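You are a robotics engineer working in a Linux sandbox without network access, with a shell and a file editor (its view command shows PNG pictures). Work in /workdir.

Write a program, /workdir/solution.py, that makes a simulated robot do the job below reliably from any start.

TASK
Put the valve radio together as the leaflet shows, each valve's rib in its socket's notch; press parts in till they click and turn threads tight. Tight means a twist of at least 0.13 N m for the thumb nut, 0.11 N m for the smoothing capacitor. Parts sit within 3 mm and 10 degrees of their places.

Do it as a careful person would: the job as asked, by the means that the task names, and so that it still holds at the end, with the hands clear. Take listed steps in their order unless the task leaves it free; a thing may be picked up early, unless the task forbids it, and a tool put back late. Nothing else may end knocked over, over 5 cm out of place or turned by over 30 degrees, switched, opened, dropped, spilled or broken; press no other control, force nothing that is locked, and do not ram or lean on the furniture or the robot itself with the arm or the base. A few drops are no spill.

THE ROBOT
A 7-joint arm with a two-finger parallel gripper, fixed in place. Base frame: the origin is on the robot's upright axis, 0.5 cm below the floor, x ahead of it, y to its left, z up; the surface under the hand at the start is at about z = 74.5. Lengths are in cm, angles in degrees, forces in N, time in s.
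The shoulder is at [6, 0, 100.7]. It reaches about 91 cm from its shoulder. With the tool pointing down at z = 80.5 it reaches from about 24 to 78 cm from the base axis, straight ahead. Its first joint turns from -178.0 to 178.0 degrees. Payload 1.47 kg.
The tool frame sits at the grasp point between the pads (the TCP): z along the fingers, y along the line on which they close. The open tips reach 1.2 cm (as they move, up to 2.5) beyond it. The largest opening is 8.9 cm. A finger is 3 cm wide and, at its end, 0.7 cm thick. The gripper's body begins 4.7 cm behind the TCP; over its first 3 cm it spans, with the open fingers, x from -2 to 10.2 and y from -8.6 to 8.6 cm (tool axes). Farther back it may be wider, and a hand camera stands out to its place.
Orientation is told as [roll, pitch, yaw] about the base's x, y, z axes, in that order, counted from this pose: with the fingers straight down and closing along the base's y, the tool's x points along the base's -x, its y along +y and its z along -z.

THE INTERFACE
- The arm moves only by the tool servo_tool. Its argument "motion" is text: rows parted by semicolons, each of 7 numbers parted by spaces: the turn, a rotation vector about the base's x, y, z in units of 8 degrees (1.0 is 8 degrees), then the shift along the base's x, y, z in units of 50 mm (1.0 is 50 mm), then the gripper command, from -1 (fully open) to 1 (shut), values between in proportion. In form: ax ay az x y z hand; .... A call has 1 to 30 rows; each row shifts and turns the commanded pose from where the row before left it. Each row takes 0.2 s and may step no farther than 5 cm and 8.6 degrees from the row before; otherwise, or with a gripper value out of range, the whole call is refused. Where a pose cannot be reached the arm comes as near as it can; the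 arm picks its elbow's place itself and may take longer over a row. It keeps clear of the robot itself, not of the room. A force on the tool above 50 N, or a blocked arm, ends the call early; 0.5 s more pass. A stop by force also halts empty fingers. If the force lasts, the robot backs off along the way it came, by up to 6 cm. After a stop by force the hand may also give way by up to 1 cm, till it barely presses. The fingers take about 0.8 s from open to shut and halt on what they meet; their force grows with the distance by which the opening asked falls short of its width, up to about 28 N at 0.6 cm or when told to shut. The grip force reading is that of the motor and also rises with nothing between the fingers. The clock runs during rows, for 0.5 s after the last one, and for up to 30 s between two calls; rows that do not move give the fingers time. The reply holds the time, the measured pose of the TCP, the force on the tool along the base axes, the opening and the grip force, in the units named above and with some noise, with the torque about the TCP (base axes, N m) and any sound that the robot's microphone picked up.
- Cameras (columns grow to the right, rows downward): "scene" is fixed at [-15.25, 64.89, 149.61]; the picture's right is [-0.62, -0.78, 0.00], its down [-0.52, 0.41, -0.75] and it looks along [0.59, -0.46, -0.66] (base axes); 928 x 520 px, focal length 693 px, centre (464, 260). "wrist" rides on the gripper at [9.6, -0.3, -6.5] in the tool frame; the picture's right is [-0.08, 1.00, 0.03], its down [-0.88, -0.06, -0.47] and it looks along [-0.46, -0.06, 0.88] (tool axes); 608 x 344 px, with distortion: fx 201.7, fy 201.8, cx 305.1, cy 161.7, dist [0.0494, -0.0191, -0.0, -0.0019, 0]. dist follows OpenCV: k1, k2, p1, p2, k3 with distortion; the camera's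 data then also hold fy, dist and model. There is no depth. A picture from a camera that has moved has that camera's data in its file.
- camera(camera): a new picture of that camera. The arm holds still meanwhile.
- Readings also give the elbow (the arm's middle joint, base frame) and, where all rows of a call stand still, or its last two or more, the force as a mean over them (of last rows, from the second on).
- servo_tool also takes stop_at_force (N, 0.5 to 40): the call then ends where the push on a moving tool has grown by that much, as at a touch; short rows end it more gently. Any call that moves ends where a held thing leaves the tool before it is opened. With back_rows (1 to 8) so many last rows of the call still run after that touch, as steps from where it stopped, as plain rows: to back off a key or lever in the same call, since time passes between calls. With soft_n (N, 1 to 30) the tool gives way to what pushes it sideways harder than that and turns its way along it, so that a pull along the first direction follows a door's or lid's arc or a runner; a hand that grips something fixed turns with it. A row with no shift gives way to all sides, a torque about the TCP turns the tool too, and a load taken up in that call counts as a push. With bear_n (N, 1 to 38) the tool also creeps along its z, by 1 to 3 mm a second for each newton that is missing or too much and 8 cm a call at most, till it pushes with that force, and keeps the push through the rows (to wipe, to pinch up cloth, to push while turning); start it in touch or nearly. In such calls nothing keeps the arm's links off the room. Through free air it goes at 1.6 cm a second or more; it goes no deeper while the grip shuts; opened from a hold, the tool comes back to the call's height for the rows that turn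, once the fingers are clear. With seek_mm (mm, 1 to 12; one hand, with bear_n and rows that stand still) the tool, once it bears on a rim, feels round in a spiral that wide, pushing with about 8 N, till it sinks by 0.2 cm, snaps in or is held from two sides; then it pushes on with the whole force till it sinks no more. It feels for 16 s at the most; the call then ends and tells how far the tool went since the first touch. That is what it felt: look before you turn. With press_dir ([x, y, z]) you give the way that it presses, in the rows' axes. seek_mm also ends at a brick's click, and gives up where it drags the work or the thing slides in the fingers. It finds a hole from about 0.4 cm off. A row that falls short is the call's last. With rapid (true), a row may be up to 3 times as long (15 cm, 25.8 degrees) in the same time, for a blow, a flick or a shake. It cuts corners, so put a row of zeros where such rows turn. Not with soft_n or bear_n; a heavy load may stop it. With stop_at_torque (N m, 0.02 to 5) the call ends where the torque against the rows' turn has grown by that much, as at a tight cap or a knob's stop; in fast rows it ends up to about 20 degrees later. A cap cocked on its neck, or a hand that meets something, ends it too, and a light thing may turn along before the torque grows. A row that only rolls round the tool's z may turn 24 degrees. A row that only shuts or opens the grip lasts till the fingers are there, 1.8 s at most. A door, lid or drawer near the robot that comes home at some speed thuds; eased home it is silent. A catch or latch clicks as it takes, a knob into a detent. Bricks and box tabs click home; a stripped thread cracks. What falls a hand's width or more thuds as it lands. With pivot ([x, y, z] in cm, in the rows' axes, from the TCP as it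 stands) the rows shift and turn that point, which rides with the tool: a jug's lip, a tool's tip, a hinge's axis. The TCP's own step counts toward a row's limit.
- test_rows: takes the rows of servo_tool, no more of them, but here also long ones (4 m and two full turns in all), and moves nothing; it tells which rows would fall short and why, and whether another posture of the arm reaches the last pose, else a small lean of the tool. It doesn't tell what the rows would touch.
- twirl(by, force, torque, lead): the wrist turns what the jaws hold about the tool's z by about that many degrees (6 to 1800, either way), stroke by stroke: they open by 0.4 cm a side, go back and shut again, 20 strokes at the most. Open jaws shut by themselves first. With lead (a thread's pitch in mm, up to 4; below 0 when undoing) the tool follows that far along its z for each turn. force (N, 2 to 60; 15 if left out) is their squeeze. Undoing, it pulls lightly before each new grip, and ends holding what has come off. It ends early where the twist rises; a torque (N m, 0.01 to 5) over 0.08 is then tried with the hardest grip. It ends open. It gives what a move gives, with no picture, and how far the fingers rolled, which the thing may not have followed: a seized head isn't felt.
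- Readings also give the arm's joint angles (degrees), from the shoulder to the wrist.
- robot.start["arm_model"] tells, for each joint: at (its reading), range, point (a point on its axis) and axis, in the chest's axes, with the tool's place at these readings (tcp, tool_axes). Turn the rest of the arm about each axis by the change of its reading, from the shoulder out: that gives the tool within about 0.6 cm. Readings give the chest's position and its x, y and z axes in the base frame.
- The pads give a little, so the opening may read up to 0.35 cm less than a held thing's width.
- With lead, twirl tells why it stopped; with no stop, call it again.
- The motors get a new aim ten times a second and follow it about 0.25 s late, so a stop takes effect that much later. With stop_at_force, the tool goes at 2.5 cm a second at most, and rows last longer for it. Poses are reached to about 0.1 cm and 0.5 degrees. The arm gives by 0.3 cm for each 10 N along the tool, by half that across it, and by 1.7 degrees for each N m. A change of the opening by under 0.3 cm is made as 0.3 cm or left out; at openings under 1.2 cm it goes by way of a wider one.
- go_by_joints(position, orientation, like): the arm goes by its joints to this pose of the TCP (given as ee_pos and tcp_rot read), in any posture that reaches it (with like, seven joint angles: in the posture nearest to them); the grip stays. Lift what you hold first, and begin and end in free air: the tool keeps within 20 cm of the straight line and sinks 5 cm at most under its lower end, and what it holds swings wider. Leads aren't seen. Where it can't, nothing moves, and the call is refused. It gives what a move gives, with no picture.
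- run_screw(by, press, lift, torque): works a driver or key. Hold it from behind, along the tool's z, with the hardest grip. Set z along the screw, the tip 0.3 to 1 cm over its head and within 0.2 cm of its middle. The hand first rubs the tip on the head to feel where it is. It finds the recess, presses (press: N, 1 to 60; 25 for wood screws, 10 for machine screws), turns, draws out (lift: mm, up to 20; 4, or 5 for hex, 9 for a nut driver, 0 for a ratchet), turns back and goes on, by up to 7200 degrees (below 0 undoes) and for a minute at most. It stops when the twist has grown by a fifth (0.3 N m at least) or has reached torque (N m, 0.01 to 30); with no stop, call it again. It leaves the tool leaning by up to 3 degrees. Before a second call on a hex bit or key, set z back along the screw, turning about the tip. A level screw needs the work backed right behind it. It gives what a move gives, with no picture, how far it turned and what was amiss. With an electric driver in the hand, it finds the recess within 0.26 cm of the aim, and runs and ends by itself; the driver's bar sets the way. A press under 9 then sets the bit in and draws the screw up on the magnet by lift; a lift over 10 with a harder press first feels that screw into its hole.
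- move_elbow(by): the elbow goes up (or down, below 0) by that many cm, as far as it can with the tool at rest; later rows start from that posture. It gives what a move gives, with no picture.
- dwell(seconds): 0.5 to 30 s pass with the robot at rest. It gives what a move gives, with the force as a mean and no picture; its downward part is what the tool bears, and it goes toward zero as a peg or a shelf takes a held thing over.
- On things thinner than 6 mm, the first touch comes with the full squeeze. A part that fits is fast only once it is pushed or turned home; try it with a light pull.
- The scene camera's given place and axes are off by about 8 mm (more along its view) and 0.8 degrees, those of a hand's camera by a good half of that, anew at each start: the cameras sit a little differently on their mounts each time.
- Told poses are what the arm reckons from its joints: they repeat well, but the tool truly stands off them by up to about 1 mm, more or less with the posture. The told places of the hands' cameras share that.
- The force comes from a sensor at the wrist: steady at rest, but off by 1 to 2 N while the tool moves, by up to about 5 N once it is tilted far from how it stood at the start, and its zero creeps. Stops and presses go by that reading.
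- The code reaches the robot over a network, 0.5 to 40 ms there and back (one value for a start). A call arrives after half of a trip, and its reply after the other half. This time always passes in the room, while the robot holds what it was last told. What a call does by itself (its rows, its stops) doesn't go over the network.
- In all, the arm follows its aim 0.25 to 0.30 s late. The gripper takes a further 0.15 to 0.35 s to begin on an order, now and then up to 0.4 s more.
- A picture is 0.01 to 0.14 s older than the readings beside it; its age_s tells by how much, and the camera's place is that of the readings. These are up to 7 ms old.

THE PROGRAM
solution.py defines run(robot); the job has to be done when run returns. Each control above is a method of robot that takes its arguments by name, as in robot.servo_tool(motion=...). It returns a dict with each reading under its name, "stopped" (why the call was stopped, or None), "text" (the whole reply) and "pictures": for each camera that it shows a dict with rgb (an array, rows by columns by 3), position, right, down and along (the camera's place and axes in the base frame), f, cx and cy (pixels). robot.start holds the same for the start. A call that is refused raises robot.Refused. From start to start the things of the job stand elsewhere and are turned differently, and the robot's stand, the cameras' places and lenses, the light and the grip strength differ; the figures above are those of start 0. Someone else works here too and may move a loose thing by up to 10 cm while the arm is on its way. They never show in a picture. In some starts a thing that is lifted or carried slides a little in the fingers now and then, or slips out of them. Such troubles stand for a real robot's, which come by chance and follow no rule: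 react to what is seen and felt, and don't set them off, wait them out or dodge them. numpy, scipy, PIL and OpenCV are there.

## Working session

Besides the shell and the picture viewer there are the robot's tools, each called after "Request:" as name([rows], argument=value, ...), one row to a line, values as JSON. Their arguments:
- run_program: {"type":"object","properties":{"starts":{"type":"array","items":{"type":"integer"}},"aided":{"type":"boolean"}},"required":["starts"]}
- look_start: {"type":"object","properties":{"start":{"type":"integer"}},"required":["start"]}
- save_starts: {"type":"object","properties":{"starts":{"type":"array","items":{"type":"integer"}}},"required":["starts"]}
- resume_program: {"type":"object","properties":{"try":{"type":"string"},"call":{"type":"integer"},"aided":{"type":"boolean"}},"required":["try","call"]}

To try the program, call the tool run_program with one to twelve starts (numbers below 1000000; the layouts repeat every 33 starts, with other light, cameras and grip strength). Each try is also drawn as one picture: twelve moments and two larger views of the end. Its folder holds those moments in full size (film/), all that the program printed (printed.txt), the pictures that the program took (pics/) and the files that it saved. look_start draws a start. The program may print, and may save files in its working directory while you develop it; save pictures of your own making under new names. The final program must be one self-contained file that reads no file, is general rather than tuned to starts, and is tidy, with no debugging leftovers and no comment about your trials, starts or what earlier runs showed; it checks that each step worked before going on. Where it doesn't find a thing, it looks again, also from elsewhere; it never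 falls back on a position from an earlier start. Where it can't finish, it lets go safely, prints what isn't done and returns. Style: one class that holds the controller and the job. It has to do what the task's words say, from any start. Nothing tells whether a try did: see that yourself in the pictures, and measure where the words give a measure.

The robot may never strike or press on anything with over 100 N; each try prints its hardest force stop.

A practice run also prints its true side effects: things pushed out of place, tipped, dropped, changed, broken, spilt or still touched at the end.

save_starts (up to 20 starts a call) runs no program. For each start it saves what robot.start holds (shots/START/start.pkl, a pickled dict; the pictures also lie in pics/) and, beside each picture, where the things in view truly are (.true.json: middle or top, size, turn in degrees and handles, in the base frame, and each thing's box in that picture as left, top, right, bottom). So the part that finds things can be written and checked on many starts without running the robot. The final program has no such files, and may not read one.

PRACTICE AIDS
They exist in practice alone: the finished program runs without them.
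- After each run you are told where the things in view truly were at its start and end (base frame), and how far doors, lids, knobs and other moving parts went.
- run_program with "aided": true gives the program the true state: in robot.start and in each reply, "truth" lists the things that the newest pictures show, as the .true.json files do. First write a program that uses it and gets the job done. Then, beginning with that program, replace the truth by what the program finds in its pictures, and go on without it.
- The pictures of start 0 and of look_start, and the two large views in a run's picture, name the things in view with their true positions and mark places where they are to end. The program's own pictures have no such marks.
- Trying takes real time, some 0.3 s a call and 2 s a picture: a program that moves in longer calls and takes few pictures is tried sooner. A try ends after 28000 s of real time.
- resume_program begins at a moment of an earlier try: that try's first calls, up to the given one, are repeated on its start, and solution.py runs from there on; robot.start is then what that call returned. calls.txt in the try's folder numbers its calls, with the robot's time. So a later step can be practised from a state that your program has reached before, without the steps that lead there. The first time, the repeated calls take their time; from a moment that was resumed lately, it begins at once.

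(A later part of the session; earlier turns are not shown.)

```bash
cd /workdir && cat src/e_arm.py src/f_motion.py
```

```text
# ---------------------------------------------------------------- the arm and its room

WIDEST = 8.9


def arm_of(start):
    model, chest = start["arm_model"], shift(start["chest position"])
    chest[:3, :3] = np.transpose(start["chest axes"])
    tool = shift(model["tcp"])
    tool[:3, :3] = Rotation.from_matrix(np.transpose(model["tool_axes"])).as_matrix()
    return Record(at=np.array(model["at"]), range=np.array(model["range"]), tool=chest @ tool,
                  points=apply(chest, model["point"]), axes=unit(model["axis"] @ chest[:3, :3].T))


def forward(arm, joints):
    """The tool's poses, and the joints' points and axes, for rows of joint angles."""
    steps = shift(arm.points) @ turn(arm.axes, joints - arm.at) @ shift(-arm.points)
    links = np.stack(list(itertools.accumulate(steps.swapaxes(0, 1), np.matmul)), 1)
    points = (links[..., :3, :3] @ arm.points[..., None])[..., 0] + links[..., :3, 3]
    return links[:, -1] @ arm.tool, points, (links[..., :3, :3] @ arm.axes[..., None])[..., 0]


def inverse(arm, poses, joints=None):
    """Joint angles with a high elbow for the tool's poses, and which of them are reached."""
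    if joints is None:
        wrist = poses[:, :3, 3] - 24.7 * poses[:, :3, 2] - arm.points[0]
        joints = np.tile([0, 0, 0, 110.0, 0, 70, 0], (len(poses), 1))
        joints[:, 0] = heading(wrist)
        joints[:, 1] = np.clip((norm(wrist[:, :2]) - 42) * 1.3, -40, 45)
        joints[:, 3] -= joints[:, 1]
        rest = inv(forward(arm, joints)[0]) @ poses
        joints[:, 6] = heading(np.c_[rest[:, 0, 0] + rest[:, 1, 1], rest[:, 1, 0] - rest[:, 0, 1]])
    joints = np.broadcast_to(joints, (len(poses), 7))
    ease = np.array([1, 1, 0.15, 1, 1, 1, 1])
    for _ in range(22):
        reached, points, axes = forward(arm, joints)
        error = np.c_[(poses - reached)[:, :3, 3] / 30, np.radians(turn_between(reached, poses))]
        rates = np.concatenate([np.cross(axes, reached[:, None, :3, 3] - points) / 30, axes], 2)
        rates *= ease[:, None]
        effort = np.linalg.solve(rates.swapaxes(1, 2) @ rates + 1e-3 * np.eye(6), error[..., None])
        step = np.degrees(rates @ effort)[..., 0] * ease
        step /= np.maximum(1, np.abs(step).max(1, keepdims=True) / 20)
        joints = np.clip(joints + step, arm.range[:, 0] + 4, arm.range[:, 1] - 4)
    return joints, (norm(error) < 2e-3) & (joints[:, 3] > 32) & (np.abs(joints[:, 6]) < 164)


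def strain(joints):
    """How awkward postures are: near a joint's stop, stretched, folded or with a straight wrist."""
    elbow, twist, wrist, roll = joints[:, 3], np.abs(joints[:, 4]), joints[:, 5], np.abs(joints[:, 6])
    excess = [(50 - elbow) / 15, (elbow - 150) / 15, (twist - 110) / 30, (20 - wrist) / 30,
              (roll - 145) / 15]
    return np.clip(excess, 0, 2).sum(0)


def arm_balls(arm, joints):
    """Balls that cover the forearm and the wrist."""
    _, points, axes = forward(arm, joints)
    wrist, flange = points[:, 5], points[:, 6]
    balls = [(wrist - axes[:, 4] * back, 6.8) for back in (5, 11, 18, 26, 34)]
    balls += [(wrist + axes[:, 5] * side, 5.5) for side in (-4, 4)]
    balls += [(flange + axes[:, 6] * out, size) for out, size in ((-9.7, 5.5), (-5.7, 5), (-1.5, 4.6))]
    return np.stack([centre for centre, _ in balls], 1), np.array([size for _, size in balls])


def tip(width):
    """How far the finger tips reach beyond the TCP at an opening."""
    return np.sqrt(5.5 ** 2 - (width / 2 - 0.9) ** 2) - 3.0


def hand_balls(width, eye):
    """Balls (x, y, z, radius) in the tool's frame that cover the hand and its camera."""
    finger = [(x, 0.35, -z, 0.36) for x in (-1.2, -0.4, 0.4, 1.2) for z in (0.3, 1.1, 1.9, 2.7)]
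    finger += [(x * side, *ball) for side in (-1, 1) for x, ball in
               ((0.8, (0.7, -3.7, 0.75)), (0.8, (1.3, -4.8, 1.0)), (0.5, (2.6, -6.1, 1.3)))]
    half = [ball + (0, width / 2, tip(width), 0) for ball in np.array(finger)]
    half += [(0, 0.3 * width + 4, tip(width) - 8.3, 1.8), (0, 2.2, -6.8, 2.2), (0, 2.8, -9.5, 3)]
    case = eye + (0.6, 0, -1)
    middle = [(0, 0, -6.8, 2.2), (0, 0, -10.5, 3.6), (0, 0, -13, 4.4), (*case, 2.9)]
    middle += [(*(case + ((3.5, 0, -14) - case) * share), 1.6) for share in (0.35, 0.6, 0.85)]
    return np.concatenate([half, np.array(half) * (1, -1, 1, 1), middle])


def hand_model(width):
    """The fingers and the palm, a little too large, as they hide things from the camera."""
    pieces, end = brick("mixed", 5, 12, -14, -4.6), tip(width)
    for side in (-1, 1):
        pieces += brick("mixed", 3.4, 1.4, end - 3.2, end + 0.2, (0, side * (width / 2 + 0.55)))
        pieces += brick("mixed", 3.6, 2.4, end - 5, end - 2.8, (0, side * (width / 2 + 1.05)))
        pieces += brick("mixed", 3.6, 4.6, -9, end - 4.4, (0, side * (width / 2 + 1.9)))
    return solid(pieces, 1)


def box_gap(offsets, half):
    out = np.abs(offsets) - half
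    return norm(np.maximum(out, 0)) + np.minimum(out.max(-1), 0)


def gap_to(model, points, sizes):
    """The room between balls, given in a model's frame, and that model."""
    gaps = box_gap(points - model.middle, model.high - model.middle) - sizes
    near = gaps < 2.5
    if near.any():
        close = points[near][:, None]
        x, y, r0, z0, r1, z1 = model.cone[model.cone[:, 5] - model.cone[:, 3] > 0.05].T
        round_ = np.stack([np.hypot(close[..., 0] - x, close[..., 1] - y),
                           close[..., 2] - (z0 + z1) / 2], -1)
        pieces = np.c_[box_gap(close - model.box[:, :3], model.box[:, 3:]),
                       box_gap(round_, np.c_[np.maximum(r0, r1), (z1 - z0) / 2])]
        gaps[near] = np.minimum(pieces.min(1) - np.broadcast_to(sizes, near.shape)[near], 2.5)
    return gaps


# ---------------------------------------------------------------- the job

class RadioBuilder:
    """Holds the controller and the job. A step that goes wrong raises RuntimeError."""

    def __init__(self, robot):
        self.robot, self.state = robot, robot.start
        self.arm = arm_of(robot.start)
        self.shoulder = self.arm.points[0]
        self.lens = lens_of(robot.start["pictures"]["wrist"])
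        self.eye_told = inv(self.tool) @ self.camera_pose(robot.start["pictures"]["wrist"])
        self.eye_fix = np.eye(4)
        self.gain = np.ones(3, np.float32)
        self.palette = palette_of(COLOURS)
        self.table, self.scale, self.unknown_height = 74.5, 0.975, 30.0
        self.things, self.held, self.width = [], None, WIDEST
        self.sounds = []

    # ---- readings

    @property
    def tool(self):
        pose = shift(self.state["ee_pos"])
        pose[:3, :3] = Rotation.from_euler("xyz", self.state["tcp_rot"], degrees=True).as_matrix()
        return pose @ DOWN

    @property
    def joints(self):
        return np.array(self.state["joint angles"], float)

    @property
    def eye(self):
        return self.eye_told @ self.eye_fix

    @staticmethod
    def camera_pose(data):
        pose = shift(data["position"])
        pose[:3, :3] = np.c_[data["right"], data["down"], data["along"]]
        return pose

    # ---- planning

    def room(self, points, sizes, ignore=(), slack=0.0):
        """The least room that rows of balls have; the table may be nearer by the slack."""
        gaps = points[..., 2] - sizes - self.table - self.unknown_height + slack
        low, high = points.min((0, 1)) - 10, points.max((0, 1)) + 10
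        for thing in self.things:
            model = MODELS[thing.kind]
            middle = apply(thing.pose, model.middle * self.scale)
            far = norm(middle - np.clip(middle, low, high)) > norm(model.high - model.middle)
            if not (far or thing is self.held or any(thing is other for other in ignore)):
                local = apply(inv(thing.pose @ grow(self.scale)), points)
                gaps = np.minimum(gaps, gap_to(model, local, sizes / self.scale) * self.scale)
        return gaps.min(1)

    def hand_room(self, poses, width=None, ignore=(), slack=0.0):
        """The room round the hand at poses; all but the fingers' ends are given some to spare."""
        balls = hand_balls(self.width if width is None else width, self.eye[:3, 3])
        points = balls[:, :3] @ poses[:, :3, :3].swapaxes(1, 2) + poses[:, None, :3, 3]
        sizes = balls[:, 3] + 0.3 * (balls[:, 3] > 1.2)
        column = norm(points[..., :2] - self.shoulder[:2]) - sizes
        column -= np.where(points[..., 2] > self.shoulder[2] - 12, 14, 8)
        return np.minimum(self.room(points, sizes, ignore, slack), column.min(1))

    def load_room(self, poses, ignore=(), slack=0.0):
        if self.held is None:
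            return np.full(len(poses), np.inf)
        points = MODELS[self.held.kind].points
        points = apply(self.held.grip, points[::len(points) // 70 + 1] * self.scale)
        points = points @ poses[:, :3, :3].swapaxes(1, 2) + poses[:, None, :3, 3]
        return self.room(points, 0.0, ignore, slack)

    def arm_room(self, joints):
        return self.room(*arm_balls(self.arm, joints)) - 1.0

    def body_room(self, poses, joints):
        return np.min([self.hand_room(poses), self.load_room(poses), self.arm_room(joints)], 0)

    def choose(self, poses, costs, room_of, need, wish=1.5):
        """The cheapest of the tool's poses that has room and is within reach, or None."""
        best, order = None, np.argsort(costs)
        for first in range(0, len(order), 150):
            batch = order[first:first + 150]
            if costs[batch[0]] >= (best.cost if best else np.inf):
                break
            room = room_of(poses[batch])
            batch, room = batch[room > need], room[room > need]
            if not len(batch):
                continue
            joints, reached = inverse(self.arm, poses[batch])
            total = costs[batch] + strain(joints) + np.abs(joints - self.joints).max(1) / 300
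            total += 2 * np.clip((wish - room) / (wish - need), 0, 1) ** 2
            total[~reached | (self.arm_room(joints) < 0.5)] = np.inf
            if total.min() < (best.cost if best else np.inf):
                at = total.argmin()
                best = Record(index=batch[at], pose=poses[batch[at]], joints=joints[at], cost=total[at])
        return best

    # ---- moving

    def command(self, control, **arguments):
        try:
            self.state = getattr(self.robot, control)(**arguments)
        except self.robot.Refused as refusal:
            raise RuntimeError(f"{control} was refused: {refusal}") from refusal
        return self.state["stopped"]

    def run_rows(self, rows, jaw=None, **options):
        """Sends rows of turn (degrees) and shift (cm); tells why they stopped, if they did."""
        jaw = (1.0 if self.held else 1 - 2 * self.width / WIDEST) if jaw is None else jaw
        for first in range(0, len(rows), 30):
            text = "; ".join(" ".join(f"{value:.5f}" for value in (*row[:3] / 8, *row[3:] / 5, jaw))
                             for row in rows[first:first + 30])
            if self.command("servo_tool", motion=text, **options):
                break
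        return self.state["stopped"]

    def rows_through(self, goals, step=4.0, swing=8.0):
        rows = []
        for a, b in zip([self.tool] + goals, goals):
            whole = np.r_[turn_between(a, b), (b - a)[:3, 3]]
            count = int(max(norm(whole[:3]) / swing, norm(whole[3:]) / step)) + 1
            rows += [whole / count] * count
        return rows

    def glide(self, *goals, step=4.0, swing=8.0, **options):
        """Moves in straight lines through free air."""
        if self.run_rows(self.rows_through(list(goals), step, swing), **options):
            raise RuntimeError(f"a move was stopped: {self.state['stopped']}")

    def line_is_free(self, goals, joints):
        """Whether straight lines through the goals have room and end in about that posture."""
        poses = np.concatenate([blend(a, b, np.linspace(0, 1, 10))
                                for a, b in zip([self.tool] + goals, goals)])
        seeds = np.linspace(self.joints, joints, len(poses))
        along, reached = inverse(self.arm, poses, seeds)
        if not reached[2:].all() or np.abs(np.diff(along, axis=0)).max() > 16:
            return False
        room = self.body_room(poses, along)
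        return room.min() > min(room[0] - 0.1, room[-1] - 0.1, 1.5)

    def raised(self, pose, height=11.0):
        """The pose lifted till the hand and its load are that high over the table."""
        lowest = (apply(pose, hand_balls(self.width, self.eye[:3, 3])[:, :3])[:, 2] - 1.5).min()
        if self.held:
            points = apply(pose @ self.held.grip, MODELS[self.held.kind].points * self.scale)
            lowest = min(lowest, points[:, 2].min())
        rise = max(0.0, self.table + height - lowest)
        out = (pose[:3, 3] - 24.7 * pose[:3, 2] - self.shoulder) * (1, 1, 0)
        return shift(rise * (Z - 0.3 * (norm(out) > 62) * unit(out))) @ pose

    def swing_to(self, pose, joints):
        angles = Rotation.from_matrix((pose @ DOWN)[:3, :3]).as_euler("xyz", degrees=True)
        if self.command("go_by_joints", position=pose[:3, 3].tolist(), orientation=angles.tolist(),
                        like=joints.tolist()):
            raise RuntimeError(f"a move was stopped: {self.state['stopped']}")

    def travel(self, goal, joints):
        """Takes the tool to a pose in free air: straight if it can, else over everything."""
        near = np.abs(joints - self.joints).max() < 75
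        if near and self.line_is_free([goal], joints):
            return self.glide(goal)
        for height in (9, 14, 19, 25, 32, 40):
            ends = np.array([self.raised(self.tool, height), self.raised(goal, height)])
            if near and self.line_is_free([*ends, goal], joints):
                return self.glide(*ends, goal)
            postures, reached = inverse(self.arm, ends, np.array([self.joints, joints]))
            path = np.linspace(*postures, 40)
            room = self.body_room(forward(self.arm, path)[0], path)
            if reached[1] and room.min() > min(2.2, room[0] - 0.1 if height > 30 else 2.2):
                if norm((ends[0] - self.tool)[:3, 3]) > 0.3:
                    self.glide(ends[0])
                self.swing_to(ends[1], postures[1])
                if norm((goal - self.tool)[:3, 3]) > 0.3:
                    self.glide(goal)
                return None
        raise RuntimeError("no free way for the arm")

    # ---- looking

    def snap(self):
        """A picture of the hand camera, with a mask of what the fingers leave open."""
        data = self.robot.camera(camera="wrist")["pictures"]["wrist"]
        picture = Record(lens=self.lens, rgb=data["rgb"], told=self.camera_pose(data),
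                         hand=hand_model(self.state["opening"]))
        return self.develop(picture)

    def develop(self, picture):
        """Applies the camera's mount and colour cast, and notes how high what hides the table is."""
        picture.pose, picture.image = picture.told @ self.eye_fix, picture.rgb * self.gain
        scene = [(picture.hand, inv(self.eye))] + [self.shown(picture, thing) for thing in self.things
                                                   if thing.kind in ("chassis", "leaflet")]
        rays = self.lens.rays.reshape(-1, 3)
        depth, _, owner = cast(scene, rays)
        heights = apply(picture.pose, rays * np.minimum(depth, 999)[:, None])[:, 2]
        cover = np.float32(np.select([owner < 0, owner == 0], [0, 9999], heights))
        cover = cv2.resize(cover.reshape(self.lens.rays.shape[:2]), self.lens.size)
        picture.cover = np.pad(cover[2:-2, 2:-2], 2, constant_values=9999)
        return picture

    def shown(self, picture, thing):
        return MODELS[thing.kind], inv(picture.pose) @ thing.pose @ grow(self.scale)

    def look_at(self, target, distance, bearing=0.0, slant=0.0, spin=None, strict=1.0):
        """Takes a picture from about that distance, bearing and slant off the upright."""
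        more, swerve, tilt, roll = combos((0, 3, 7, 12), (0, -18, 18, -36, 36),
                                          (0, -18, 18, -36, 36), range(0, 360, 30))
        cameras = (shift(target) @ turn(Z, bearing) @ turn(Y, slant + tilt) @ turn(X, swerve)
                   @ shift((distance + more)[:, None] * Z) @ turn(Z, roll) @ DOWN @ turn(X, -5))
        poses = cameras @ inv(self.eye)
        costs = strict * (more / 5 + np.hypot(swerve, tilt) / 20) + (lean(-poses[:, :3, 2]) / 60) ** 2
        if spin is not None:
            costs += np.abs(wrap(heading(poses[:, :3, 0]) - spin)) / 60
        choice = self.choose(poses, costs, self.hand_room, 1.5, 2.4)
        if choice is None:
            raise RuntimeError("no place to look from")
        self.travel(choice.pose, choice.joints)
        self.run_rows([np.zeros(6)])
        return self.snap()

    def around(self, picture, thing):
        """What may hide a thing in a picture, or lie behind it."""
        others = [other for other in self.things if other is not thing and other is not self.held
                  and norm((other.pose - thing.pose)[:3, 3]) < 32]
        scene = [self.shown(picture, other) for other in others]
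        if self.held and self.held is not thing:
            scene.append((MODELS[self.held.kind], inv(self.eye) @ self.held.grip @ grow(self.scale)))
        return scene + [(picture.hand, inv(self.eye))]
```

```bash
cd /workdir && cat src/i_handle.py src/y_job.py src/z_dev.py
```

```text
    # ---- taking and putting down

    def grips(self, kind, spin, slant, height, bite, aside=0.0, off_axis=0.0):
        """Poses of the tool in a part's frame. The pads pinch it at a height on its axis, with a
        bite beyond that point; the tool is spun round the axis and slants away from it."""
        back = tip(HANDLING[kind].width * self.scale) - bite
        point = np.multiply.outer(height * self.scale, Z) + np.multiply.outer(off_axis, X)
        return (turn(Z, spin) @ shift(point) @ turn(Y, slant) @ DOWN
                @ shift(np.multiply.outer(aside, X) - np.multiply.outer(back, Z)))

    def top_grips(self, kind):
        """The grips that suit mounting a part, with their costs."""
        if kind in VALVES:
            spin = np.arange(30.0, 151, 10)
            costs = ((spin - 90) / 60) ** 2
        else:
            spin = np.arange(0.0, 360, {"can": 90, "plug": 180, "dial": 180, "fuse": 180}.get(kind, 15))
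            costs = 0 * spin
        grips = self.grips(kind, spin, 0, HANDLING[kind].tips, 0)
        return (turn(X, -90) @ turn(Z, 90) @ grips if kind == "fuse" else grips), costs

    def side_grips(self, part, slants):
        """The grips that take a part as it rests, at these slants to its axis, with their costs."""
        lying = lean(part.pose[:3, 2]) > 45
        rolls = (0, -8, 8, -16, 16) if lying else range(0, 360, 15)
        roll, slant, flip, bite, aside = combos(rolls, slants, (-1, 1), (0.45, 0.7, 1.0, 1.3),
                                                (0, -0.4, 0.4, -0.8, 0.8))
        spin = heading(part.pose[2, :2]) + roll + 90 * (1 - flip)
        grips = self.grips(part.kind, spin, slant * flip, HANDLING[part.kind].side, bite, aside)
        costs = 1.5 / np.minimum(bite, 1.5 - np.abs(aside)) + lying * (roll / 12) ** 2
        return grips, costs + (lean(-(part.pose @ grips)[:, :3, 2]) / 60) ** 2

    def opening_for(self, kind, margin=1.4):
        return HANDLING[kind].width * self.scale + margin

    def grip_room(self, part, poses, margin=1.4):
        """The room for the open hand at poses round a part, and on its way there."""
        ways = (poses, poses @ shift(-3 * Z))
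        return np.min([self.hand_room(way, self.opening_for(part.kind, margin), [part], 0.35)
                       for way in ways], 0)

    def plan_transfer(self, part, grips, costs, goals, goal_costs, margin=1.4):
        """A grip with which the part can be taken from where it is and left at one of the goals."""
        best, costs = None, costs.copy()
        for _ in range(10):
            take = self.choose(part.pose @ grips, costs, lambda poses: self.grip_room(part, poses), 0.5, 0.7)
            if take is None or (best and take.cost > best.cost - 0.5):
                break
            grip = grips[take.index]
            leave = self.choose(goals @ grip, goal_costs,
                                lambda poses: self.grip_room(part, poses, margin), 0.05 if margin < 1 else 1.0)
            if leave and (best is None or take.cost + leave.cost < best.cost):
                best = Record(take=take, leave=leave, grip=grip, goal=goals[leave.index],
                              cost=take.cost + leave.cost)
            costs[norm(turn_between(grip, grips)) < 9] = np.inf
        return best

    def free_spots(self, part, rest):
        """Poses like rest on open parts of the table within easy reach, with their costs."""
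        spots = self.plan[::5, ::5].reshape(-1, 3)
        reach = norm((spots - self.shoulder)[:, :2])
        keep = (self.from_edge(spots) > 6) & (reach > 32) & (reach < 66)
        keep &= self.grounds(spots[None])[0][1][0]
        spots, reach = spots[keep], reach[keep]
        room = self.room(spots[:, None] + 1.5 * Z, 0.0, [part], 99)
        costs = (norm(spots - self.middle(part)) / 30 + np.maximum(0, 8 - room) / 2
                 + np.maximum(0, np.abs(reach - 48) - 8) / 6 + np.maximum(0, 12 - self.from_edge(spots)) / 5)
        best = np.argsort(costs + 99 * (room < 3.5))[:60]
        at, angle = combos(best, range(0, 360, 20))
        return shift(spots[at.astype(int)]) @ turn(Z, angle) @ rest, costs[at.astype(int)]

    def open_to(self, width):
        self.held, self.width = None, min(width, WIDEST)
        self.run_rows([np.zeros(6)])

    def settle(self, goal):
        """Takes up what is left of the way to a pose."""
        for _ in range(3):
            if norm((goal - self.tool)[:3, 3]) > 0.025 or norm(turn_between(goal, self.tool)) > 0.15:
                self.run_rows(self.rows_through([goal], 1.0) + [np.zeros(6)])
        log("settled", (goal - self.tool)[:3, 3], turn_between(self.tool, goal))  #dev

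    def feel_to(self, goal, force=5.0, step=0.5):
        """Moves slowly towards a pose till something is touched; gives the way that is left."""
        self.run_rows(self.rows_through([goal], step), stop_at_force=force)
        return norm((goal - self.tool)[:3, 3])

    def take(self, part, plan):
        """Grips a part and lifts it, after a last look to see that it is still there."""
        self.open_to(self.opening_for(part.kind))
        clear = MODELS[part.kind].high[2] * self.scale - apply(plan.grip, tip(self.width) * Z)[2]
        back = shift(-np.clip(clear + 1.5, 3.5, 6) * Z)
        self.travel(plan.take.pose @ back, plan.take.joints)
        self.run_rows([np.zeros(6)])
        picture = self.snap()
        seen = self.refine(part, [picture], (5, 3, 2), (0.3, 0.3, 0.01, 0.01, 0.01, 2))
        log("last look", seen.grade, self.middle(seen) - self.middle(part)); keep_fit("last", seen)  #dev
        if seen.grade < 0.2 or norm(self.middle(seen) - self.middle(part)) > 0.5:
            raise RuntimeError(f"the {part.kind} has been moved")
        goal = part.pose @ plan.grip
        self.settle(goal @ back)
        if self.feel_to(goal, 6.0) > 0.35:
            self.glide(goal @ back)
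            raise RuntimeError(f"the fingers met something beside the {part.kind}")
        self.run_rows([np.zeros(6)], jaw=1.0)
        self.held, part.grip = part, inv(self.tool) @ part.pose
        self.glide(shift(3 * Z) @ self.tool, step=1.5)
        self.check_grip()

    def check_grip(self):
        """Sees how the held part sits in the fingers."""
        part = self.held
        if abs(self.state["opening"] + 0.15 - self.opening_for(part.kind, 0)) > 0.45:
            raise RuntimeError(f"the {part.kind} is not in the fingers")
        picture = self.snap()
        part.pose = self.tool @ part.grip
        seen = self.refine(part, [picture], (8, 5, 3, 2), (0.1, 0.05, 0.1, 1, 3, 1), self.tool @ shift(1.5 * Z))
        log("in hand", seen.grade, (inv(self.tool) @ seen.pose - part.grip)[:3, 3], turn_between(part.grip, inv(self.tool) @ seen.pose)); keep_fit("hand", seen)  #dev
        return picture

    def put_down(self, part, plan):
        """Leaves the held part at the plan's goal on the table."""
        goal = plan.goal @ inv(part.grip)
        self.travel(shift(2.5 * Z) @ goal, plan.leave.joints)
        self.check_grip()
        self.glide(shift(0.7 * Z) @ goal, step=1.5)
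        self.settle(shift(0.7 * Z) @ goal)
        left = self.feel_to(shift(-0.5 * Z) @ goal, 2.5, 0.12)
        log("put down", left - 0.5)  #dev
        part.pose = self.tool @ part.grip
        self.open_to(self.opening_for(part.kind, 1.6))
        self.glide(self.tool @ shift(-5 * Z), step=1.5)

    def find_rib(self, valve):
        """Turns a standing valve's pose to match its rib, looking from side after side."""
        angles = np.arange(0, 360, 3.0)
        middle, pictures = self.middle(valve), list(valve.pictures)
        face = [(0, -1.45, z) for z in (1.2, 1.45, 1.7)]
        points = np.array([apply(valve.pose @ turn(Z, angle) @ grow(self.scale), face) for angle in angles])
        outward = unit((points[:, 0] - middle) * (1, 1, 0))
        for _ in range(7):
            facing = np.array([outward @ unit((p.pose[:3, 3] - middle) * (1, 1, 0)) for p in pictures])
            whites = []
            for picture, faced in zip(pictures, facing):
                colours, shown = sample(picture, picture.image, points)
                faced *= shown.all(1) & (lean(unit(picture.pose[:3, 3] - points[:, 0])) > 17)
                whites.append(colours.min((1, 2)) * (faced > 0.8))
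            white = ndimage.minimum_filter1d(np.max(whites, 0), 3, mode="wrap")
            log("rib", white.max(), angles[white.argmax()], (facing.max(0) > 0.8).mean(), np.sort(white)[-10])  #dev
            if white.max() > 85:
                valve.pose = valve.pose @ turn(Z, angles[white.argmax()])
                return
            unseen = ndimage.uniform_filter1d(1.0 * (facing.max(0) < 0.85), 21, mode="wrap")
            bearing = heading(outward[ndimage.gaussian_filter1d(unseen, 3, mode="wrap").argmax()])
            pictures.append(self.look_at(valve.pose[:3, 3] + 2 * Z, 16, bearing, 38))
            keep("rib%04d" % _N[0], pictures[-1:])  #dev
        raise RuntimeError("the valve's rib was not seen")

    def rib_error(self, valve, pictures):
        """By how much the valve is turned from its pose, as its rib shows."""
        self.things = [thing for thing in self.things if thing is not valve]
        held, self.held = self.held, None
        seen = self.refine(Record(kind="rib", pose=valve.pose), pictures, (4, 3, 2, 2),
                           (0.05, 0.05, 0.05, 0.01, 0.01, 12), valve.pose)
        self.held = held
        self.things.append(valve)
        keep_fit("rib", seen); log("rib error", seen.grade, heading((inv(valve.pose) @ seen.pose)[:3, 0]))  #dev
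        return heading((inv(valve.pose) @ seen.pose)[:3, 0])

    def locate(self, part):
        self.things = [thing for thing in self.things if thing is not part]
        found = self.close_look(part)
        if found is None:
            raise RuntimeError(f"the {part.kind} is not where it was")
        self.things.append(found)
        return found

    def fix_chassis(self, pictures):
        seen = self.refine(self.chassis, pictures, (6, 3, 2), (1, 1, 0.01, 0.01, 0.01, 2))
        log("chassis", seen.grade, (seen.pose - self.chassis.pose)[:3, 3], turn_between(self.chassis.pose, seen.pose)); keep_fit("chassis", seen)  #dev
        self.chassis.pose = seen.pose

    def seat_pose(self, at, height=DECK):
        return self.chassis.pose @ shift(np.array([*at, height]) * self.scale)

    def mount(self, kind, at):
        part = min((t for t in self.things if t.kind == kind and not getattr(t, "done", 0)), key=lambda t: norm(t.pose[:3, 3] - self.shoulder))
        for _ in range(4):
            part = self.locate(part)
            plan = None
            if lean(part.pose[:3, 2]) < 20:
                if kind in VALVES:
                    self.find_rib(part)
                plan = self.plan_transfer(part, *self.top_grips(kind), self.seat_pose(at)[None], np.zeros(1), 0.8)
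                if plan:
                    break
            plan = self.plan_transfer(part, *self.side_grips(part, range(30, 66, 7)), *self.free_spots(part, np.eye(4)))
            log("stand plan", plan and (plan.cost, plan.take.joints, plan.leave.joints, plan.goal[:3, 3], lean(-plan.take.pose[:3, 2])))
            self.take(part, plan)
            self.put_down(part, plan)
        self.take(part, plan)
        entry = HANDLING[kind].entry
        self.travel(shift((entry + 1.5) * Z) @ plan.leave.pose, plan.leave.joints)
        self.settle(shift((entry + 1.5) * Z) @ plan.leave.pose)
        picture = self.check_grip()
        self.fix_chassis([picture])
        if kind in VALVES:
            part.grip = part.grip @ turn(Z, self.rib_error(part, [picture]))
        goal = self.seat_pose(at) @ inv(part.grip)
        self.settle(shift((entry + 0.3) * Z) @ goal)
        keep("rim%04d" % _N[0], [self.snap()])
        left = self.feel_to(shift(-0.3 * Z) @ goal, 4, 0.12) - 0.3
        log("left", left)
        if left > 0.7:
            self.run_rows([np.zeros(6)] * 3, bear_n=10, seek_mm=3)
            log("after seek", (self.tool - goal)[:3, 3])
        for force in (10, 20, 30, 36):
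            self.run_rows([np.zeros(6)] * 5, bear_n=force)
            log("after bear", force, (self.tool - goal)[:3, 3])
        self.run_rows([np.zeros(6)] * 5, bear_n=2)
        log("after bear", 2, (self.tool - goal)[:3, 3])
        part.pose, part.done = self.seat_pose(at), True
        self.open_to(self.opening_for(kind, 0.8))
        self.glide(shift(5 * Z) @ self.tool)
        keep("after%04d" % _N[0], [self.snap()])

    def build(self):
        self.find_chassis()
        self.survey()
        self.unknown_height = 0.0
        log("missing", self.missing())
        for kind, at in SOCKETS:
            keep_state(self, "s%04d" % _N[0])
            try:
                self.mount(kind, at)
            except Exception:
                import traceback; log(traceback.format_exc())
                if self.held: return


def run(robot):
    RadioBuilder(robot).build()
import pickle as _pk, time as _tm
_T0 = _tm.time(); _LOG = [None]; _B = [None]; _N = [0]
np.set_printoptions(precision=2, suppress=True, linewidth=200)
def log(*a):
    if _LOG[0] is None: print(*[round(float(x), 2) if isinstance(x, (float, np.floating)) else x for x in a]); return
    print("[%d %.0f/%.0f]" % (_N[0], _B[0].state["t"], _tm.time() - _T0), *[round(float(x), 2) if isinstance(x, (float, np.floating)) else x for x in a], file=_LOG[0], flush=True)
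def keep(name, pictures):
    if _LOG[0]: _pk.dump([Record(rgb=p.rgb, told=p.told, hand=p.hand) for p in pictures], open(name + ".pkl", "wb"))
def keep_state(b, name="state"):
    if _LOG[0]: _pk.dump({k: v for k, v in b.__dict__.items() if k not in ("robot","chart")}, open(name + ".pkl", "wb"))
class _Spy:
    def __init__(s, r): s._r = r; s.start = r.start; s.Refused = r.Refused
    def __getattr__(s, n):
        def call(**k):
            _N[0] += 1
            r = getattr(s._r, n)(**k)
            if "ee_pos" in r:
                extra = {a: b for a, b in r.items() if a not in _PLAIN and b is not None}
                opts = {a: b for a, b in k.items() if a not in ("motion", "position", "orientation", "like")}
                if extra or opts or abs(r["opening"] - _B[0].state["opening"]) > 0.15:
                    log("  >", n[:5], opts, "z %.2f F" % r["ee_pos"][2], np.round(r["force"], 1), "T", np.round(r["torque"], 2), "open %.2f" % r["opening"], extra)
                print(_N[0], n, k, "\n", r["text"], file=_TXT[0], flush=True)
            if "truth" in r: _TRUTH[0] = r["truth"]; print(_N[0], r["truth"], file=_TXT[1], flush=True)
            return r
        return call
def run(robot):
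    _LOG[0] = open("log.txt", "w"); _TXT[:] = open("replies.txt", "w"), open("truth.txt", "w"); _B[0] = b = RadioBuilder(_Spy(robot))
    b.build(); log("end"); print("real %.0f cpu %.0f" % (_tm.time() - _T0, _tm.process_time()))
def keep_look(b, guess, pictures, found):
    log("look", guess.kind, [(round(float(c.score), 2), round(float(c.grade), 2), int(lean(c.pose[:3, 2]))) for c in found[:4]], b.middle(found[0]) if found else None)
    if found: keep_fit("look", found[0])
    keep("look%04d_%s" % (_N[0], guess.kind), pictures)
_TXT = []; _TRUTH = [None]
_PLAIN = ("t", "ee_pos", "tcp_rot", "force", "torque", "opening", "grasp_force", "joint angles", "elbow", "chest position", "chest axes", "text", "pictures", "truth")
def _gam(im, g=0.7): return (255*(np.clip(im, 0, 255)/255.)**g).astype(np.uint8)
def keep_fit(name, seen):
    if not _LOG[0] or not hasattr(seen, "fit") or not seen.fit.views: return
    p, e = seen.fit.views[0]; px = project(p.lens, apply(inv(p.pose) @ seen.pose @ grow(_B[0].scale), e.points))
    c = (px.min(0) + px.max(0)) / 2; h = max((px.max(0) - px.min(0)).max() / 2 + 14, 25); sc = 150 / h
    M = np.array([[sc, 0, 150 - c[0] * sc], [0, sc, 150 - c[1] * sc]]); im = cv2.warpAffine(_gam(p.image), M, (300, 300), flags=cv2.INTER_CUBIC)
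    for a, b, w, n in zip(px, e.found, e.weight, e.across):
        cv2.circle(im, tuple(np.round((M @ [*a, 1]) * 4).astype(int)), 3, (0, 255, 0) if w > 0.3 and abs((a - b) @ n) < 1 else (255, 0, 255), -1, cv2.LINE_AA, 2)
    cv2.imwrite("f%04d_%s_%s.jpg" % (_N[0], name, seen.kind), im[..., ::-1])
```

```bash
cd /workdir && cat src/c_vision.py src/d_find.py
```

```text
# ---------------------------------------------------------------- seeing

def project(lens, points):
    """The pixels of points given in the camera's frame."""
    k1, k2, p1, p2, k3 = lens.dist
    depth = np.maximum(points[..., 2], 1e-3)
    x, y = points[..., 0] / depth, points[..., 1] / depth
    r = x * x + y * y
    held = np.minimum(r, lens.rim)
    gain = 1 + held * (k1 + held * (k2 + held * k3))
    near = r <= lens.rim
    u = x * gain + near * (2 * p1 * x * y + p2 * (r + 2 * x * x))
    v = y * gain + near * (2 * p2 * x * y + p1 * (r + 2 * y * y))
    return np.stack([u, v], -1) * lens.focal + lens.centre


def lens_of(data):
    height, width = data["rgb"].shape[:2]
    lens = Record(focal=np.array([data["f"], data.get("fy", data["f"])]),
                  centre=np.array([data["cx"], data["cy"]]), size=np.array([width, height]),
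                  dist=np.array(data.get("dist", np.zeros(5))))
    radius = np.linspace(0, 3, 300)
    bent = radius * np.polyval([*lens.dist[[4, 1, 0]], 1], radius ** 2)
    lens.rim = radius[np.cumprod(np.gradient(bent, radius) > 0.6) > 0][-1] ** 2
    pixels = np.stack(np.meshgrid(np.arange(1.5, width, 4), np.arange(1.5, height, 4)), -1)
    flat = (pixels - lens.centre) / lens.focal
    flat = unit(flat) * np.interp(norm(flat), np.maximum.accumulate(bent), radius)[..., None]
    lens.rays = np.dstack([flat, np.ones(flat.shape[:2])])
    return lens


def in_frame(lens, points, border=2):
    pixels = project(lens, points)
    ahead = np.hypot(points[..., 0], points[..., 1]) < points[..., 2] * np.sqrt(lens.rim)
    return ahead & np.all((pixels >= border) & (pixels <= lens.size - 1 - border), -1)


def read(image, pixels):
    """The image's values at a two-dimensional array of pixels."""
    return cv2.remap(image, pixels.astype(np.float32), None, cv2.INTER_LINEAR,
                     borderMode=cv2.BORDER_REPLICATE)


def cone_hits(cones, origin, rays):
    x, y, r0, z0, r1, z1 = cones.T
    slope = (r1 - r0) / (z1 - z0)
    dx, dy, dz = rays.T[..., None]
    x, y, radius = origin[0] - x, origin[1] - y, r0 + slope * (origin[2] - z0)
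    a = dx * dx + dy * dy - (slope * dz) ** 2
    b = x * dx + y * dy - radius * slope * dz
    with np.errstate(invalid="ignore", divide="ignore"):
        root = np.sqrt(b * b - a * (x * x + y * y - radius * radius))
        depth = np.stack([-b - root, -b + root]) / a
        z = origin[2] + depth * dz
        return np.where((depth > 0) & ((z - z0) * (z - z1) <= 0), depth, np.inf).min(0)


def box_hits(boxes, origin, rays):
    enter, leave = 0.0, np.inf
    for axis in range(3):
        rate = 1 / (rays[:, axis, None] + 1e-12)
        middle, half = (boxes[:, axis] - origin[axis]) * rate, boxes[:, 3 + axis] * np.abs(rate)
        enter, leave = np.maximum(enter, middle - half), np.minimum(leave, middle + half)
    return np.where(enter < leave, enter, np.inf)


def cast(scene, rays):
    """Depth, paint and owner of what rays meet in a scene of (model, pose in the camera)."""
    depth = np.full(len(rays), np.inf)
    paint, owner = np.zeros(len(rays), int), np.full(len(rays), -1)
    for number, (model, pose) in enumerate(scene):
        back = inv(pose)
        origin, local = back[:3, 3], rays @ back[:3, :3].T
        hull = np.r_[model.middle, model.high - model.middle + 0.1][None]
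        near = np.flatnonzero(box_hits(hull, origin, local)[:, 0] < depth)
        if len(near):
            hits = np.c_[cone_hits(model.cone, origin, local[near]),
                         box_hits(model.box, origin, local[near])]
            paints = np.r_[model.cone_paint, model.box_paint]
            hits[:, paints == PAINT["glass"]] = np.inf
            front = hits.min(1) < depth[near]
            near, hits = near[front], hits[front]
            depth[near], owner[near] = hits.min(1), number
            paint[near] = paints[hits.argmin(1)]
    return depth, paint, owner


def outline(model, eye):
    """Points and tangents on a model's creases and on its silhouette from an eye point."""
    points, tangents = [model.points], [model.tangents]
    for x, y, r0, z0, r1, z1 in model.cone[np.abs(model.cone[:, 5] - model.cone[:, 3]) > 0.1]:
        away = np.hypot(eye[0] - x, eye[1] - y)
        radius = r0 + (r1 - r0) / (z1 - z0) * (eye[2] - z0)
        if abs(radius) < away:
            share = np.linspace(0, 1, int(np.hypot(r1 - r0, z1 - z0) / model.spacing) + 3)[1:-1]
            for side in (-1, 1):
                angle = np.arctan2(eye[1] - y, eye[0] - x) + side * np.arccos(radius / away)
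                out = np.array([np.cos(angle), np.sin(angle), 0])
                a, b = out * r0 + (x, y, z0), out * r1 + (x, y, z1)
                points.append(a + share[:, None] * (b - a))
                tangents.append(np.tile(unit(b - a), (len(share), 1)))
    return np.concatenate(points), np.concatenate(tangents)


def visible_edges(lens, model, pose, others, palette):
    """The model's edges that should show as a change of colour."""
    points, tangents = outline(model, inv(pose)[:3, 3])
    keep = in_frame(lens, apply(pose, points), 6)
    points, tangents = points[keep], tangents[keep] @ pose[:3, :3].T
    seen = apply(pose, points)
    pixel = unit(np.cross(seen, tangents)) * norm(seen)[:, None] / lens.focal[0]
    scene = [(model, pose)] + others
    sides = [cast(scene, seen + pixel * step) for step in (-0.06, 0.06)]
    nearest = np.minimum(sides[0][0], sides[1][0])
    before, after = sides[0][1], sides[1][1]
    keep = (np.abs(nearest - 1) * norm(seen) < 0.25) & (palette.trust[before, after] > 0)
    keep = np.flatnonzero(keep & (norm(np.cross(unit(seen), unit(tangents))) > 0.25))
    for step, paint in ((-1.2, before), (1.2, after)):
        keep = keep[cast(scene, seen[keep] + pixel[keep] * step)[1] == paint[keep]]
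    seen = seen[keep]
    pixels = project(lens, seen)
    along = unit(project(lens, seen + 0.01 * tangents[keep]) - pixels)
    across = along[:, ::-1] * (1, -1)
    across *= np.sign(np.sum((project(lens, seen + pixel[keep]) - pixels) * across, 1))[:, None]
    return Record(points=points[keep], pixels=pixels, along=along, across=across,
                  before=before[keep], after=after[keep])


def find_edges(image, edges, palette, reach):
    """Looks across each expected edge for its change of colour; notes where and how clear it is."""
    steps = np.arange(-reach - 2, reach + 2.1, 0.5)
    line = edges.pixels[:, None] + edges.across[:, None] * steps[:, None]
    colours = sum(read(image, line + edges.along[:, None] * side) for side in (-1, 0, 1)) / 3
    profile = np.einsum("nsc,nc->ns", colours, palette.change[edges.before, edges.after])
    slope = ndimage.gaussian_filter1d(profile, 1.6, axis=1, order=1, mode="nearest") * 2
    edges.trust = palette.trust[edges.before, edges.after]
    slope = np.where(edges.trust[:, None] < 1, np.abs(slope), slope)
    left, middle, right = slope[:, 3:-5], slope[:, 4:-4], slope[:, 5:-3]
    peaks = np.where((middle >= left) & (middle > right), np.clip(middle, 0, 0.25), 0)
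    best = (np.arange(len(peaks)), (peaks * (1 - 0.5 * (steps[4:-4] / reach) ** 2)).argmax(1))
    bend = np.maximum(2 * middle[best] - left[best] - right[best], 1e-6)
    offset = steps[4:-4][best[1]] + np.clip(0.25 * (right[best] - left[best]) / bend, -0.3, 0.3)
    edges.found = edges.pixels + edges.across * offset[:, None]
    edges.weight = np.clip((peaks[best] - 0.03) / 0.08, 0, 1)


def fit_edges(pictures, model, place, others, spread, palette, reaches=(6, 3, 2)):
    """Finds the numbers x for which place(x, picture) lays the model's edges on the pictures'.

    spread tells how far each number may stray from zero; others holds, for each picture, the
    things that may hide the model. Gives x, the share of edges found and the doubt left in x.
    """
    spread = np.asarray(spread, float)
    x = np.zeros(len(spread))
    for reach in reaches:
        views = []
        for picture, scene in zip(pictures, others):
            edges = visible_edges(picture.lens, model, place(x, picture), scene, palette)
            if len(edges.points):
                find_edges(picture.image, edges, palette, reach)
                views.append((picture, edges))
        if sum(len(edges.points) for _, edges in views) < 8:
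            return Record(x=x, support=0.0, doubt=spread, views=views)
        trust = np.concatenate([edges.trust for _, edges in views])
        clarity = np.concatenate([edges.weight for _, edges in views]) * trust

        def misses(values):
            return np.concatenate([
                np.sum((project(p.lens, apply(place(values, p), e.points)) - e.found) * e.across, 1)
                for p, e in views])

        miss = misses(x)
        slopes = np.array([misses(x + step) - miss for step in np.diag(spread * 1e-3)]).T * 1e3
        move = np.zeros(len(x))
        for width in np.geomspace(reach, max(0.6, reach / 4), 8):
            weight = clarity / (1 + ((miss + slopes @ move) / width) ** 2) ** 2
            stiffness = slopes.T @ (slopes * weight[:, None]) + np.eye(len(x))
            move = -np.linalg.solve(stiffness, slopes.T @ (weight * miss) + x / spread)
        x = x + move * spread
    support = np.sum(clarity / (1 + (misses(x) / 1.2) ** 4)) / (trust.sum() + 3)
    return Record(x=x, support=support, doubt=np.sqrt(np.diag(inv(stiffness))) * spread, views=views)


def palette_of(colours):
    """For each pair of paints, the mix of channels that tells them apart, and how well it does.

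    Between paints that look alike, any step of brightness will do, but is trusted less.
    """
    shade = colours * np.diff(RANGES[:, 0]) * 0.28
    scatter = shade[:, :, None] * shade[:, None] + 8.0 ** 2 * np.eye(3) + 8.0 ** 2
    step = colours[None] - colours[:, None]
    change = np.linalg.solve(scatter[None] + scatter[:, None], step[..., None])[..., 0]
    contrast = np.sqrt(np.sum(change * step, -1))
    change /= np.maximum(contrast, 1e-3)[..., None] ** 2
    change[contrast < 1.1] = 1 / 150
    trust = np.where(contrast < 1.1, 0.25, 1.0) * (1 - np.eye(len(colours)))
    exact = np.array([{"mixed": 0, "anode": 0.3}.get(paint, 1) for paint in PAINTS])
    trust *= np.outer(exact, exact)
    return Record(colours=colours, change=change, contrast=contrast * (trust > 0), trust=trust)


def sample(picture, image, points):
    """An image's values at points of the room, and whether the picture shows those points."""
    seen = apply(inv(picture.pose), points)
    pixels = project(picture.lens, seen)
    ahead = np.hypot(seen[..., 0], seen[..., 1]) < seen[..., 2] * np.sqrt(picture.lens.rim)
    return read(image, pixels), ahead & (read(picture.cover, pixels) < points[..., 2] + 1.5)


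def plan_view(pictures, images, points, sharpness=8):
    """Blends the images at points of the room, favouring views from straight above."""
    total, weights = 0.0, 1e-12
    for picture, image in zip(pictures, images):
        values, shown = sample(picture, image, points)
        weight = shown * unit(picture.pose[:3, 3] - points)[..., 2] ** sharpness
        total, weights = total + values.T * weight.T, weights + weight
    return np.ascontiguousarray((total / weights.T).T, np.float32), weights


def level_grid(middle, half, step, height):
    ticks = np.arange(-round(half / step), round(half / step) + 1) * step
    x, y = np.meshgrid(ticks + middle[0], ticks + middle[1])
    return np.stack([x, y, 0 * x + height], -1)


def tones(rgb):
    return np.log(np.float32(rgb) + 20) @ TONE_MIX


def commonest(colours):
    """The colour that most of the colours are near to."""
    colours = colours[::len(colours) // 600 + 1]
    shades = tones(colours) / (0.2, 0.03, 0.04)
    near = norm(shades[:, None] - shades) < 1
    return np.median(colours[near[near.sum(1).argmax()]], 0)


def spot_chassis(pictures, middle, table_height, palette):
    """The rough pose of the chassis, by its pattern from above, and how well that matches."""
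    step = 0.5
    x, y = np.meshgrid(np.arange(-17.5, 17.6, step), np.arange(-9.5, 9.6, step))
    rays = np.c_[x.ravel(), y.ravel(), np.full(x.size, -200.0)]
    paints = cast([(MODELS["chassis"], shift(-204 * Z) @ grow(0.975))], rays)[1].reshape(x.shape)
    pattern = cv2.GaussianBlur(tones(palette.colours[paints]), None, 1.2)
    grid = level_grid(middle, 90, step, table_height + DECK)
    plan = cv2.GaussianBlur(tones(plan_view(pictures, [p.image for p in pictures], grid)[0]), None, 1.2)
    plan, pattern = (image - cv2.GaussianBlur(image, None, 5) for image in (plan, pattern))
    grain = np.float32(np.indices(plan.shape).sum(0) % 2) * 0.04  # keeps blank areas from matching
    centre, found = len(grid) // 2, []
    for angle in range(0, 360, 4):
        spun = cv2.warpAffine(plan, cv2.getRotationMatrix2D((centre, centre), angle, 1), None) + grain
        _, score, _, corner = cv2.minMaxLoc(cv2.matchTemplate(spun, pattern, cv2.TM_CCOEFF_NORMED))
        offset = (np.array(corner) - centre) * step + (17.5, 9.5)
        found.append((score, shift([*middle[:2], table_height]) @ turn(Z, angle) @ shift([*offset, 0])))
    return max(found, key=lambda entry: entry[0])


def spot_leaflet(pictures, chassis):
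    """The leaning sheet behind the chassis: the plane on which the pictures agree best."""
    u, v = np.meshgrid(np.arange(-60.0, 61), np.arange(1.0, 31))
    sheet = np.stack([u, v, 0 * u], -1)
    greys = [cv2.GaussianBlur(tones(picture.image)[..., 0], None, 1.5) for picture in pictures]

    def judge(angle, distance):
        pose = chassis @ shift(distance * Y) @ turn(Z, angle) @ turn(X, 60)
        prints = []
        for picture, grey in zip(pictures, greys):
            values, shown = sample(picture, grey, apply(pose, sheet))
            prints.append(np.tanh(8 * (values - cv2.GaussianBlur(values, None, 2))) * shown)
        agreement = sum(a * b for a, b in itertools.combinations(prints, 2)).mean(0)
        agreement = ndimage.gaussian_filter1d(ndimage.uniform_filter1d(agreement, 43), 2)
        return agreement.max(), angle, distance, pose @ shift(u[0, agreement.argmax()] * X)

    def best(angles, distances):
        return max(map(judge, *combos(angles, distances)), key=lambda entry: entry[0])

    _, angle, distance, _ = best(range(-44, 45, 4), np.arange(12, 48, 1.2))
    score, _, _, pose = best(angle + np.arange(-4, 5), distance + np.arange(-1.2, 1.3, 0.3))
    return score, pose


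def likeness_chart(table):
    """For each paint and each colour code, from 0 to 1: how well they suit each other."""
    shades = tones(combos(*[range(2, 256, 4)] * 3).T)

    def within(low, high):
        depth = np.minimum(shades - low, high - shades) / np.float32([0.3, 0.07, 0.1])
        return np.clip(depth + 0.5, 0, 1).prod(1)

    bare = within(tones(table) - (0.5, 0.045, 0.06), tones(table) + (0.2, 0.045, 0.09))
    return np.float32([within(*ranges.T) * (1 - 0.85 * bare) for ranges in RANGES])


def colour_codes(colours):
    return np.int32(np.clip(colours / 4, 0, 63)) @ np.int32([4096, 64, 1])


def stencils(kind, pose, step, palette):
    """For each telling paint of a resting part: its height, and its patch against its surround."""
    model = MODELS[kind]
    grid = level_grid((0, 0), norm(model.high - model.middle) + 1, step, -300)
    depth, paints, _ = cast([(model, shift(-300 * Z) @ pose)], grid.reshape(-1, 3))
    heights, paints = 300 * (1 - depth.reshape(grid.shape[:2])), paints.reshape(grid.shape[:2])
    for paint in np.unique(paints[palette.contrast[0, paints] > 0]):
        patch = paints == paint
        away = ndimage.distance_transform_edt(~patch) * step
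        ring = (away > 0.35) & (away < 1.1) & (paints != PAINT["mixed"])
        rim = patch & ~ndimage.binary_erosion(patch)
        weight = np.sqrt(patch.sum()) * np.clip(palette.contrast[0, paint] - 1, 0.1, 1)
        yield paint, heights[rim].mean(), np.float32(patch / patch.sum() - ring / ring.sum()), weight


def propose(kind, rest, layer, grid, allowed, palette, count):
    """The likeliest poses of a part; layer(paint, height) gives that paint's likeness on the grid."""
    step = grid[0, 1, 0] - grid[0, 0, 0]
    parts = list(stencils(kind, rest, step, palette))
    plain = norm(rest[:2, 2]) < 0.1 and not len(MODELS[kind].box)
    angles = np.arange(0, 360, 360 if plain else 4 if kind in ("dial", "block") else 15)
    scores = np.zeros((len(angles),) + grid.shape[:2], np.float32)
    for paint, height, stencil, weight in parts:
        for score, angle in zip(scores, angles):
            spin = cv2.getRotationMatrix2D((len(stencil) // 2,) * 2, -float(angle), 1)
            match = cv2.filter2D(layer(paint, round(height / 0.7) * 0.7), -1,
                                 cv2.warpAffine(stencil, spin, None))
            score += np.log(np.maximum(match, 0) + 0.1) * weight / sum(part[3] for part in parts)
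    scores = (np.exp(scores) - 0.1) * allowed
    for _ in range(count):
        _, row, column = np.unravel_index(scores.argmax(), scores.shape)
        near = norm(grid - grid[row, column]) < 2.5
        here, least = scores[:, near], max(0.1, 0.6 * scores.max())
        for _ in range(4 if kind in ("plug", "clear") else 2):
            way, at = np.unravel_index(here.argmax(), here.shape)
            if here[way, at] > least:
                yield here[way, at], shift(grid[near][at]) @ turn(Z, angles[way]) @ rest
            here[np.abs(wrap(angles - angles[way])) < 50] = 0
        scores[:, near] = 0


def colours_seen(pictures, model, pose, others):
    """The paints that a model and the table round it should show, and the colours seen there."""
    paints, colours = [], []
    across = np.linspace(-1.1, 1.1, 30) * norm(model.high - model.middle)
    for picture, scene in zip(pictures, others):
        seen = inv(picture.pose) @ pose
        rays = apply(seen, model.middle) + combos(across, across, [0]).T
        _, paint, owner = cast([(model, seen)] + scene, rays)
        keep = in_frame(picture.lens, rays) & (owner <= 0)
        paints.append(paint[keep])
        colours.append(read(picture.image, project(picture.lens, rays)[None])[0, keep])
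    return np.concatenate(paints), np.concatenate(colours)


def agreement(paints, colours, chart):
    """How well the colours suit their paints; large and telling patches count most."""
    total, weights = 0.0, 1e-6
    for paint in set(paints) - {PAINT[name] for name in PALE}:
        likes = chart[paint, colour_codes(colours[paints == paint])]
        total, weights = total + likes.mean() * len(likes) ** 0.5, weights + len(likes) ** 0.5
    return total / weights if total else 0.5
```

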